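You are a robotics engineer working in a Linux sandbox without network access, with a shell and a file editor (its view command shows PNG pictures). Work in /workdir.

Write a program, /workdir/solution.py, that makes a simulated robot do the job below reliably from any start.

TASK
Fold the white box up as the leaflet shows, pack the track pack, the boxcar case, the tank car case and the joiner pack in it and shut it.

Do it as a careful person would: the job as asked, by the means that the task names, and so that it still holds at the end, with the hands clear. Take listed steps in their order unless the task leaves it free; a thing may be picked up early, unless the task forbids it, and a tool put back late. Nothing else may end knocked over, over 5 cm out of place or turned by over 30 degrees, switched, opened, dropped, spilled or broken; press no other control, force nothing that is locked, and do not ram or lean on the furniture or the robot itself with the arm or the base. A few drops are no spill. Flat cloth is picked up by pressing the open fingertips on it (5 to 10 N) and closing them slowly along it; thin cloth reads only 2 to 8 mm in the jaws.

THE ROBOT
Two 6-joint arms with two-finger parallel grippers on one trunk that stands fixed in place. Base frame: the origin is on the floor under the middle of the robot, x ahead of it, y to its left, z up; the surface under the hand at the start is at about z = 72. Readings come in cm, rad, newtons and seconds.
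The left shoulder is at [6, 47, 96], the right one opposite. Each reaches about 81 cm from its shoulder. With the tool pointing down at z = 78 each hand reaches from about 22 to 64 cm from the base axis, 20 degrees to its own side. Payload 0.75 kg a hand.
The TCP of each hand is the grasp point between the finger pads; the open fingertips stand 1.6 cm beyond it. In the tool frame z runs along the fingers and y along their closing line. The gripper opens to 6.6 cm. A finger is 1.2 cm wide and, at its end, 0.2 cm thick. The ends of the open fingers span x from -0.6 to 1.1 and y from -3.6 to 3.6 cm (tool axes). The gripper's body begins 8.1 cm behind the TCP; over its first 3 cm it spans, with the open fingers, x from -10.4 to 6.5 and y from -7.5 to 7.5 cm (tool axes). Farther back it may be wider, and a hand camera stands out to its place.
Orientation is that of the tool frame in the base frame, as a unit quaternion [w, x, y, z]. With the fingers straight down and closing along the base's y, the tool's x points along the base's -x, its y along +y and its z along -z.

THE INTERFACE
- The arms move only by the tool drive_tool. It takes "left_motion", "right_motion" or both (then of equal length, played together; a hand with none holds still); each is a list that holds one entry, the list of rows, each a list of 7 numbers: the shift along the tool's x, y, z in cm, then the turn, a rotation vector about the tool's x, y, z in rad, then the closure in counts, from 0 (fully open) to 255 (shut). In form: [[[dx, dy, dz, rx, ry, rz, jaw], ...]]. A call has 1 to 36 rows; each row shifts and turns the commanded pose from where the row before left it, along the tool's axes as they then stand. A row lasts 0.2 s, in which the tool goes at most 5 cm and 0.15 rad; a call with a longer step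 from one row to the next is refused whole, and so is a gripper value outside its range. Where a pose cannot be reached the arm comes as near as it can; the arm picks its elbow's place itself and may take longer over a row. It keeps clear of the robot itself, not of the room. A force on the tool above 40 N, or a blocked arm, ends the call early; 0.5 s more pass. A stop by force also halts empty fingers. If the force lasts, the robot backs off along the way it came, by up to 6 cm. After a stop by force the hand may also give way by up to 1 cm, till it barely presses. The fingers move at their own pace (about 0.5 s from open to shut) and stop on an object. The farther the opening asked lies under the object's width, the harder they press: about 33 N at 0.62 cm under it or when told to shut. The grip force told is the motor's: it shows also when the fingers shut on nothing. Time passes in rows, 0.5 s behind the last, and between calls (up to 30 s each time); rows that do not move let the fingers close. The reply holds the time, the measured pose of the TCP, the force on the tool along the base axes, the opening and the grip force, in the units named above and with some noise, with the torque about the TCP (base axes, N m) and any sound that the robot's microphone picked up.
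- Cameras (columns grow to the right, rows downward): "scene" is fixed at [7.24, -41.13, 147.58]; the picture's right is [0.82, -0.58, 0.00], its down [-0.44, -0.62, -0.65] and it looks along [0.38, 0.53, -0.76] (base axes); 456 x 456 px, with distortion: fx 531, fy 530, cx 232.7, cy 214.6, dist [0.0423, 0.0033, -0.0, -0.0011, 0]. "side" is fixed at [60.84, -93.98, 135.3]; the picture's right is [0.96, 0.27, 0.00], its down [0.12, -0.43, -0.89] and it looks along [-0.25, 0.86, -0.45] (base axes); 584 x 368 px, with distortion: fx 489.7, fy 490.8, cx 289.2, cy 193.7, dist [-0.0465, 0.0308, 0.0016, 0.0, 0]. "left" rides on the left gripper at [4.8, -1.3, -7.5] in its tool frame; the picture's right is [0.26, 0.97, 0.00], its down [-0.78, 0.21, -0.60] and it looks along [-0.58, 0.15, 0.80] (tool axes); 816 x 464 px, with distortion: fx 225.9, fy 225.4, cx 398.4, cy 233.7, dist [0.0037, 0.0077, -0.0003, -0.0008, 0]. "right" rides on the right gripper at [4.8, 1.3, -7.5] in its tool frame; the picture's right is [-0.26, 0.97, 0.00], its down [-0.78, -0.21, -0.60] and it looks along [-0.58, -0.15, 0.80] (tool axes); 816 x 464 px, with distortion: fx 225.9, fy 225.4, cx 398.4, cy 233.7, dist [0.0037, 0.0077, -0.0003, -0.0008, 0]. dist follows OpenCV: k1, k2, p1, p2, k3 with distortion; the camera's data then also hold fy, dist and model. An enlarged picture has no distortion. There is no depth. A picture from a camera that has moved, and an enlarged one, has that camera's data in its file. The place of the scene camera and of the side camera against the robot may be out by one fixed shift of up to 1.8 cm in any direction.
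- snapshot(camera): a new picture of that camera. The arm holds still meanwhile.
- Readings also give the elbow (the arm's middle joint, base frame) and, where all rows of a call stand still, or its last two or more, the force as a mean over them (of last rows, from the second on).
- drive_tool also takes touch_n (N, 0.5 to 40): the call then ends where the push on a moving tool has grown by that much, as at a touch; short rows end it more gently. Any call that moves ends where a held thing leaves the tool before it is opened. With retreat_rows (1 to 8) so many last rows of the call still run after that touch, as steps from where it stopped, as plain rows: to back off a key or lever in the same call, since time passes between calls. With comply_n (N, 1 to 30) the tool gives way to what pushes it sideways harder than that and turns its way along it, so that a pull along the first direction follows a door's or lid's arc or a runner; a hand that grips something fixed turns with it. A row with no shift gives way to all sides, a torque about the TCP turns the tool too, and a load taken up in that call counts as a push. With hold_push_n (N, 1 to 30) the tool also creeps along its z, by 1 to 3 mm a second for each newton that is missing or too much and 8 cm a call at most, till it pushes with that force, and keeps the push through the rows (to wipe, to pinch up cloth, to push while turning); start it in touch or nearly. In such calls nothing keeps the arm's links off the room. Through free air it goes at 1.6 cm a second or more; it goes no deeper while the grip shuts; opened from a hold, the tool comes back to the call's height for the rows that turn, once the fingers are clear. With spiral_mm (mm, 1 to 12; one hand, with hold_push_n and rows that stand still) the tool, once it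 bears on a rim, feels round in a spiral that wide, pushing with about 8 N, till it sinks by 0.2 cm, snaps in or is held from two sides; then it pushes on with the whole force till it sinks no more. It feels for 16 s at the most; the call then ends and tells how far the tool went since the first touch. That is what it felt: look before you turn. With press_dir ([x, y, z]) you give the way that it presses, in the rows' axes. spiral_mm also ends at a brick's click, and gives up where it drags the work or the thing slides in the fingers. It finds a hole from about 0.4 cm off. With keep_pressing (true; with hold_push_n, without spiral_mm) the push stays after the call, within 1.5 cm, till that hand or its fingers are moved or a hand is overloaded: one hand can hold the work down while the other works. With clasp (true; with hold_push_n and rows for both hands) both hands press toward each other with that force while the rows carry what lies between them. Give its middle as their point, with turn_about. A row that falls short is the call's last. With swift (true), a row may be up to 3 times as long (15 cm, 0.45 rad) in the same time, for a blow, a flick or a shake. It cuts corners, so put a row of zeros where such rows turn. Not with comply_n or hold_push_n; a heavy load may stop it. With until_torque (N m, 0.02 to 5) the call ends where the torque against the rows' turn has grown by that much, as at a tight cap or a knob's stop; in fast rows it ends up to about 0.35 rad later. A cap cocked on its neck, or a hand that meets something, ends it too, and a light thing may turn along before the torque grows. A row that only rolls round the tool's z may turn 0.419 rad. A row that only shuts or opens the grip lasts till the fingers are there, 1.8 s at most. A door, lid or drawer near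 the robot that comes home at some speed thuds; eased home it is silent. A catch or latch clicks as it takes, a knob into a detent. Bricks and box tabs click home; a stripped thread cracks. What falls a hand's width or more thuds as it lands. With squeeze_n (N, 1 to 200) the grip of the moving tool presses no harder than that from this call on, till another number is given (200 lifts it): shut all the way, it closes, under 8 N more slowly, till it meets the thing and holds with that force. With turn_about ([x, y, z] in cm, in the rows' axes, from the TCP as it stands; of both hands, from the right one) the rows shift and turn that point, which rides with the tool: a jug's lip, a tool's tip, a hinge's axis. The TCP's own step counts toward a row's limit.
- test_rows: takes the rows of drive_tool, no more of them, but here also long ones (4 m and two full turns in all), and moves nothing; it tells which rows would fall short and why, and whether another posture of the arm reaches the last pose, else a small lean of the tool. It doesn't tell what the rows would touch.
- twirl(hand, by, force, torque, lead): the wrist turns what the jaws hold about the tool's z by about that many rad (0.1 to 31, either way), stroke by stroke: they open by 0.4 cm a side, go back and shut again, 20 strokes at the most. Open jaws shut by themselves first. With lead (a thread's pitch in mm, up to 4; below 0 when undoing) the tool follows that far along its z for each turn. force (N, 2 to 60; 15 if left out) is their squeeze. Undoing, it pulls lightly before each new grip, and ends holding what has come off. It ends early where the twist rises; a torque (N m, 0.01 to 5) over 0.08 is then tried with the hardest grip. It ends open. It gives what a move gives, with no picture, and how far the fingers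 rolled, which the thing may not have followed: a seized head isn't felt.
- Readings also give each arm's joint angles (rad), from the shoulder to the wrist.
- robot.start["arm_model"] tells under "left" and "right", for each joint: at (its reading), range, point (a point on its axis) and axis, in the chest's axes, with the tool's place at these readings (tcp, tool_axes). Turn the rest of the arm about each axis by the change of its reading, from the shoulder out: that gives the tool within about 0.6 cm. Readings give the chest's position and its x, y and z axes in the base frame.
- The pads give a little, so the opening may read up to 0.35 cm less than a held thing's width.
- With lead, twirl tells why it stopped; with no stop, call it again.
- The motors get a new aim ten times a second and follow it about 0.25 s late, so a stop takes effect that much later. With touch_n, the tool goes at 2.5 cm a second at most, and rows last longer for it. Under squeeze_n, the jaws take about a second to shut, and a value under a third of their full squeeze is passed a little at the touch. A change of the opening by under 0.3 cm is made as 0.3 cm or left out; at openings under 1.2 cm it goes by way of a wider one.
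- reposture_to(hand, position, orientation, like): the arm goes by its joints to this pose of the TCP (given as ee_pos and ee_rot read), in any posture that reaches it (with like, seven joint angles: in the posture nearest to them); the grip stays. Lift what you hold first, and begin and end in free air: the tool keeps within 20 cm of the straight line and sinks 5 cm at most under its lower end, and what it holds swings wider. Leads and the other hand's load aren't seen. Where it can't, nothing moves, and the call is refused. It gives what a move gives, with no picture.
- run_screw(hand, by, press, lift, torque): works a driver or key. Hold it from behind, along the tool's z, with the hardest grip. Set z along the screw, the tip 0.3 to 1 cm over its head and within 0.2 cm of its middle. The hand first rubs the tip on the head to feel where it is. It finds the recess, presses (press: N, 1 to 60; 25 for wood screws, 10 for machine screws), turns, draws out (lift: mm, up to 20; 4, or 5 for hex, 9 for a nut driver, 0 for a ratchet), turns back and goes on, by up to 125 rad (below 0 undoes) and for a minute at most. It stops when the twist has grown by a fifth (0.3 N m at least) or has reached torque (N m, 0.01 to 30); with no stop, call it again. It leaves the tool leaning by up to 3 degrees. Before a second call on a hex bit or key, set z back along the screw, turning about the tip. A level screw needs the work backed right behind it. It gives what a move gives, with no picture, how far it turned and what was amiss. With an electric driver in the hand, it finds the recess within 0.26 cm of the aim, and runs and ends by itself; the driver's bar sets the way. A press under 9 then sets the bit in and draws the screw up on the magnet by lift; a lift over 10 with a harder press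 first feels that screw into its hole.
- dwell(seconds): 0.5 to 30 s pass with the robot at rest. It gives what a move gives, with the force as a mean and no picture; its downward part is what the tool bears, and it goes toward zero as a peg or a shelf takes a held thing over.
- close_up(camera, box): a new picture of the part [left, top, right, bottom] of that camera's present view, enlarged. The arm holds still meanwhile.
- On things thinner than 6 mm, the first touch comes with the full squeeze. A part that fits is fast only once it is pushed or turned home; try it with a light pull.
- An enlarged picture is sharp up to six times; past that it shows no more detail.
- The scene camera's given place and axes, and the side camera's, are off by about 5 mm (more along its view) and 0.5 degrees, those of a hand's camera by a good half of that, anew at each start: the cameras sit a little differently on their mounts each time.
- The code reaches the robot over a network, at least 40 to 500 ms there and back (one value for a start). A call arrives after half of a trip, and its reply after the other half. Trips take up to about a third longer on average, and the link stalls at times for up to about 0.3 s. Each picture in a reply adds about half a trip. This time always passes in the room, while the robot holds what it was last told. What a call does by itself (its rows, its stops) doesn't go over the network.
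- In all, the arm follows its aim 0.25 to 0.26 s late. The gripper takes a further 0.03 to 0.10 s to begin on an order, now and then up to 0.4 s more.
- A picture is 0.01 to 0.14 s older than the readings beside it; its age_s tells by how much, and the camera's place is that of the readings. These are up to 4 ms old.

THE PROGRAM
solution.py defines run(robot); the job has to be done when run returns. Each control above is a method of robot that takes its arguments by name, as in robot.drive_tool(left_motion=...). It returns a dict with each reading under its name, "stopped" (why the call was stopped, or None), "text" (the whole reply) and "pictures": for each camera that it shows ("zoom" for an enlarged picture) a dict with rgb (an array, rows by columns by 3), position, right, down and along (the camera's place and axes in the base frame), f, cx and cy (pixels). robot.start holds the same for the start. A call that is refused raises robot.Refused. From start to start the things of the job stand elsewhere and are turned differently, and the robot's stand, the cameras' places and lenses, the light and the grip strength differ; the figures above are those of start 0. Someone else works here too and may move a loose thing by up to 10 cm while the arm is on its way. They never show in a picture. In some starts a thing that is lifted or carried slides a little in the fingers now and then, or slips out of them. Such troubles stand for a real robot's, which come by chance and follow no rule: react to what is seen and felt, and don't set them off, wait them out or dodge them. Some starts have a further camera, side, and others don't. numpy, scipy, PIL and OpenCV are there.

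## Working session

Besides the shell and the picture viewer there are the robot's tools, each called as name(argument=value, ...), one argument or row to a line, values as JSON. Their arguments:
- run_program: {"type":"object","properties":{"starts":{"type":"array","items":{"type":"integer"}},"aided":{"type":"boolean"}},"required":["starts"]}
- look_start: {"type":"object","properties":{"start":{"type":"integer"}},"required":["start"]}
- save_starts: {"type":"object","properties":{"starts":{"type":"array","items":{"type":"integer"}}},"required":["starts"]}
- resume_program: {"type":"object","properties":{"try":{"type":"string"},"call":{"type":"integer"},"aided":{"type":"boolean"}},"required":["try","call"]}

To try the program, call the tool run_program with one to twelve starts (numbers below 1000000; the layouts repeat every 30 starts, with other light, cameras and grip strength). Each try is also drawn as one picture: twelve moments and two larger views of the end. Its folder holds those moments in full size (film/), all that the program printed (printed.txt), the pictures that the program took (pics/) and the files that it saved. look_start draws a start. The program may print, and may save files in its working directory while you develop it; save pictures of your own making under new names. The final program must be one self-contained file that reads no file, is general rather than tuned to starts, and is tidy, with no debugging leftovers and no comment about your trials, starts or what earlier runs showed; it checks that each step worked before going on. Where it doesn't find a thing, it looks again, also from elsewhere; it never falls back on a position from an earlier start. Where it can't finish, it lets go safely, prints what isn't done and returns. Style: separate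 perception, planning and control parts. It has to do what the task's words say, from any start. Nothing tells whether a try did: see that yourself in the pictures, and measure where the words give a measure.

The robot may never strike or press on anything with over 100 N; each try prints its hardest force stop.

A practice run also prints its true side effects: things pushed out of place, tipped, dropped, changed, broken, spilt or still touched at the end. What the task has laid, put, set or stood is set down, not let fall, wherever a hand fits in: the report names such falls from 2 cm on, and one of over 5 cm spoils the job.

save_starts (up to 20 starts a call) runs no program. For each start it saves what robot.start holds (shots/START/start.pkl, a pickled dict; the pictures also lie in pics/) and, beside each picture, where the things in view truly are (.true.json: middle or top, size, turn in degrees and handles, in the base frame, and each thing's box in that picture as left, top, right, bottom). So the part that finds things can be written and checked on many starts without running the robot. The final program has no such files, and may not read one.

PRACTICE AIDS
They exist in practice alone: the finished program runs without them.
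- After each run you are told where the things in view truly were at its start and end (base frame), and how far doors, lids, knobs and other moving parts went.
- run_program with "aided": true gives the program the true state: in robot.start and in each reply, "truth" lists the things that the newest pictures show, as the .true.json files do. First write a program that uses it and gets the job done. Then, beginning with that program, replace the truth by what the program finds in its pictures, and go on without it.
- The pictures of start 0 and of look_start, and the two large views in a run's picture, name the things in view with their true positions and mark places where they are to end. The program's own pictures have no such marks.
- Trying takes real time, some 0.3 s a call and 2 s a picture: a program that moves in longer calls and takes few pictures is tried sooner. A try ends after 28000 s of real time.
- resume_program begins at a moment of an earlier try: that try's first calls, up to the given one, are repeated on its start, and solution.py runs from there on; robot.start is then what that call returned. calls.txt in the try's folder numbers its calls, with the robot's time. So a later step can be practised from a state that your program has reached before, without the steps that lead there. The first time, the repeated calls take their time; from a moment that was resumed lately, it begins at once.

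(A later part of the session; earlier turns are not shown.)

View /workdir/pics/t.png

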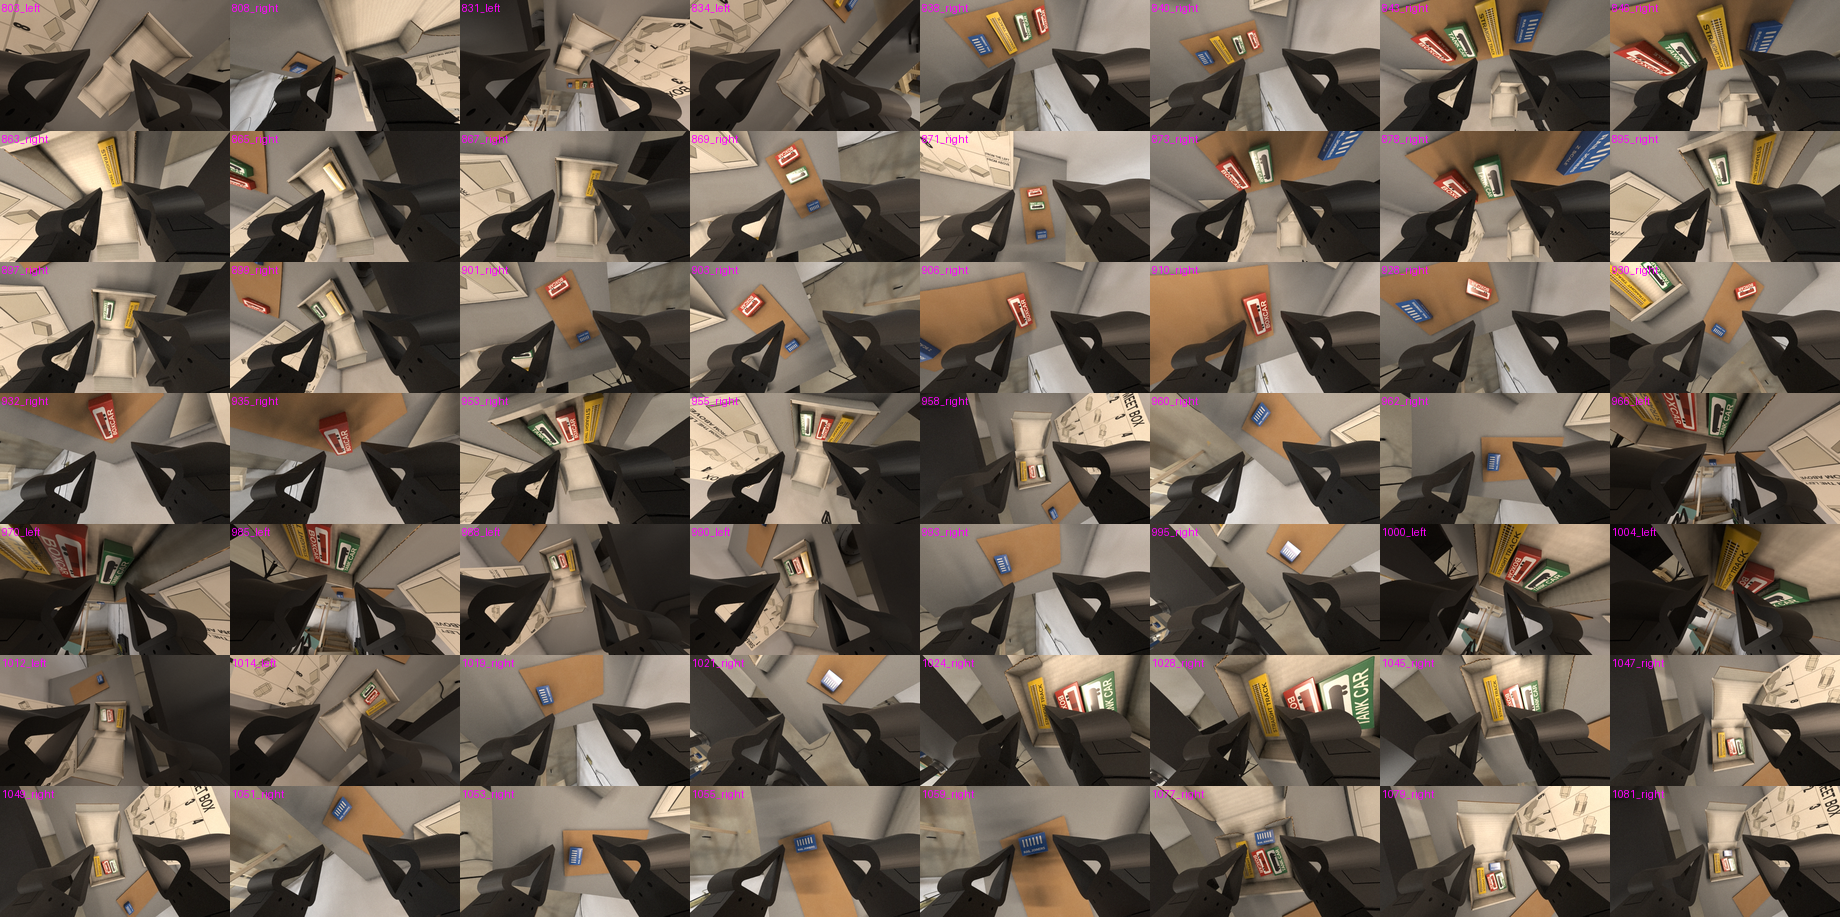

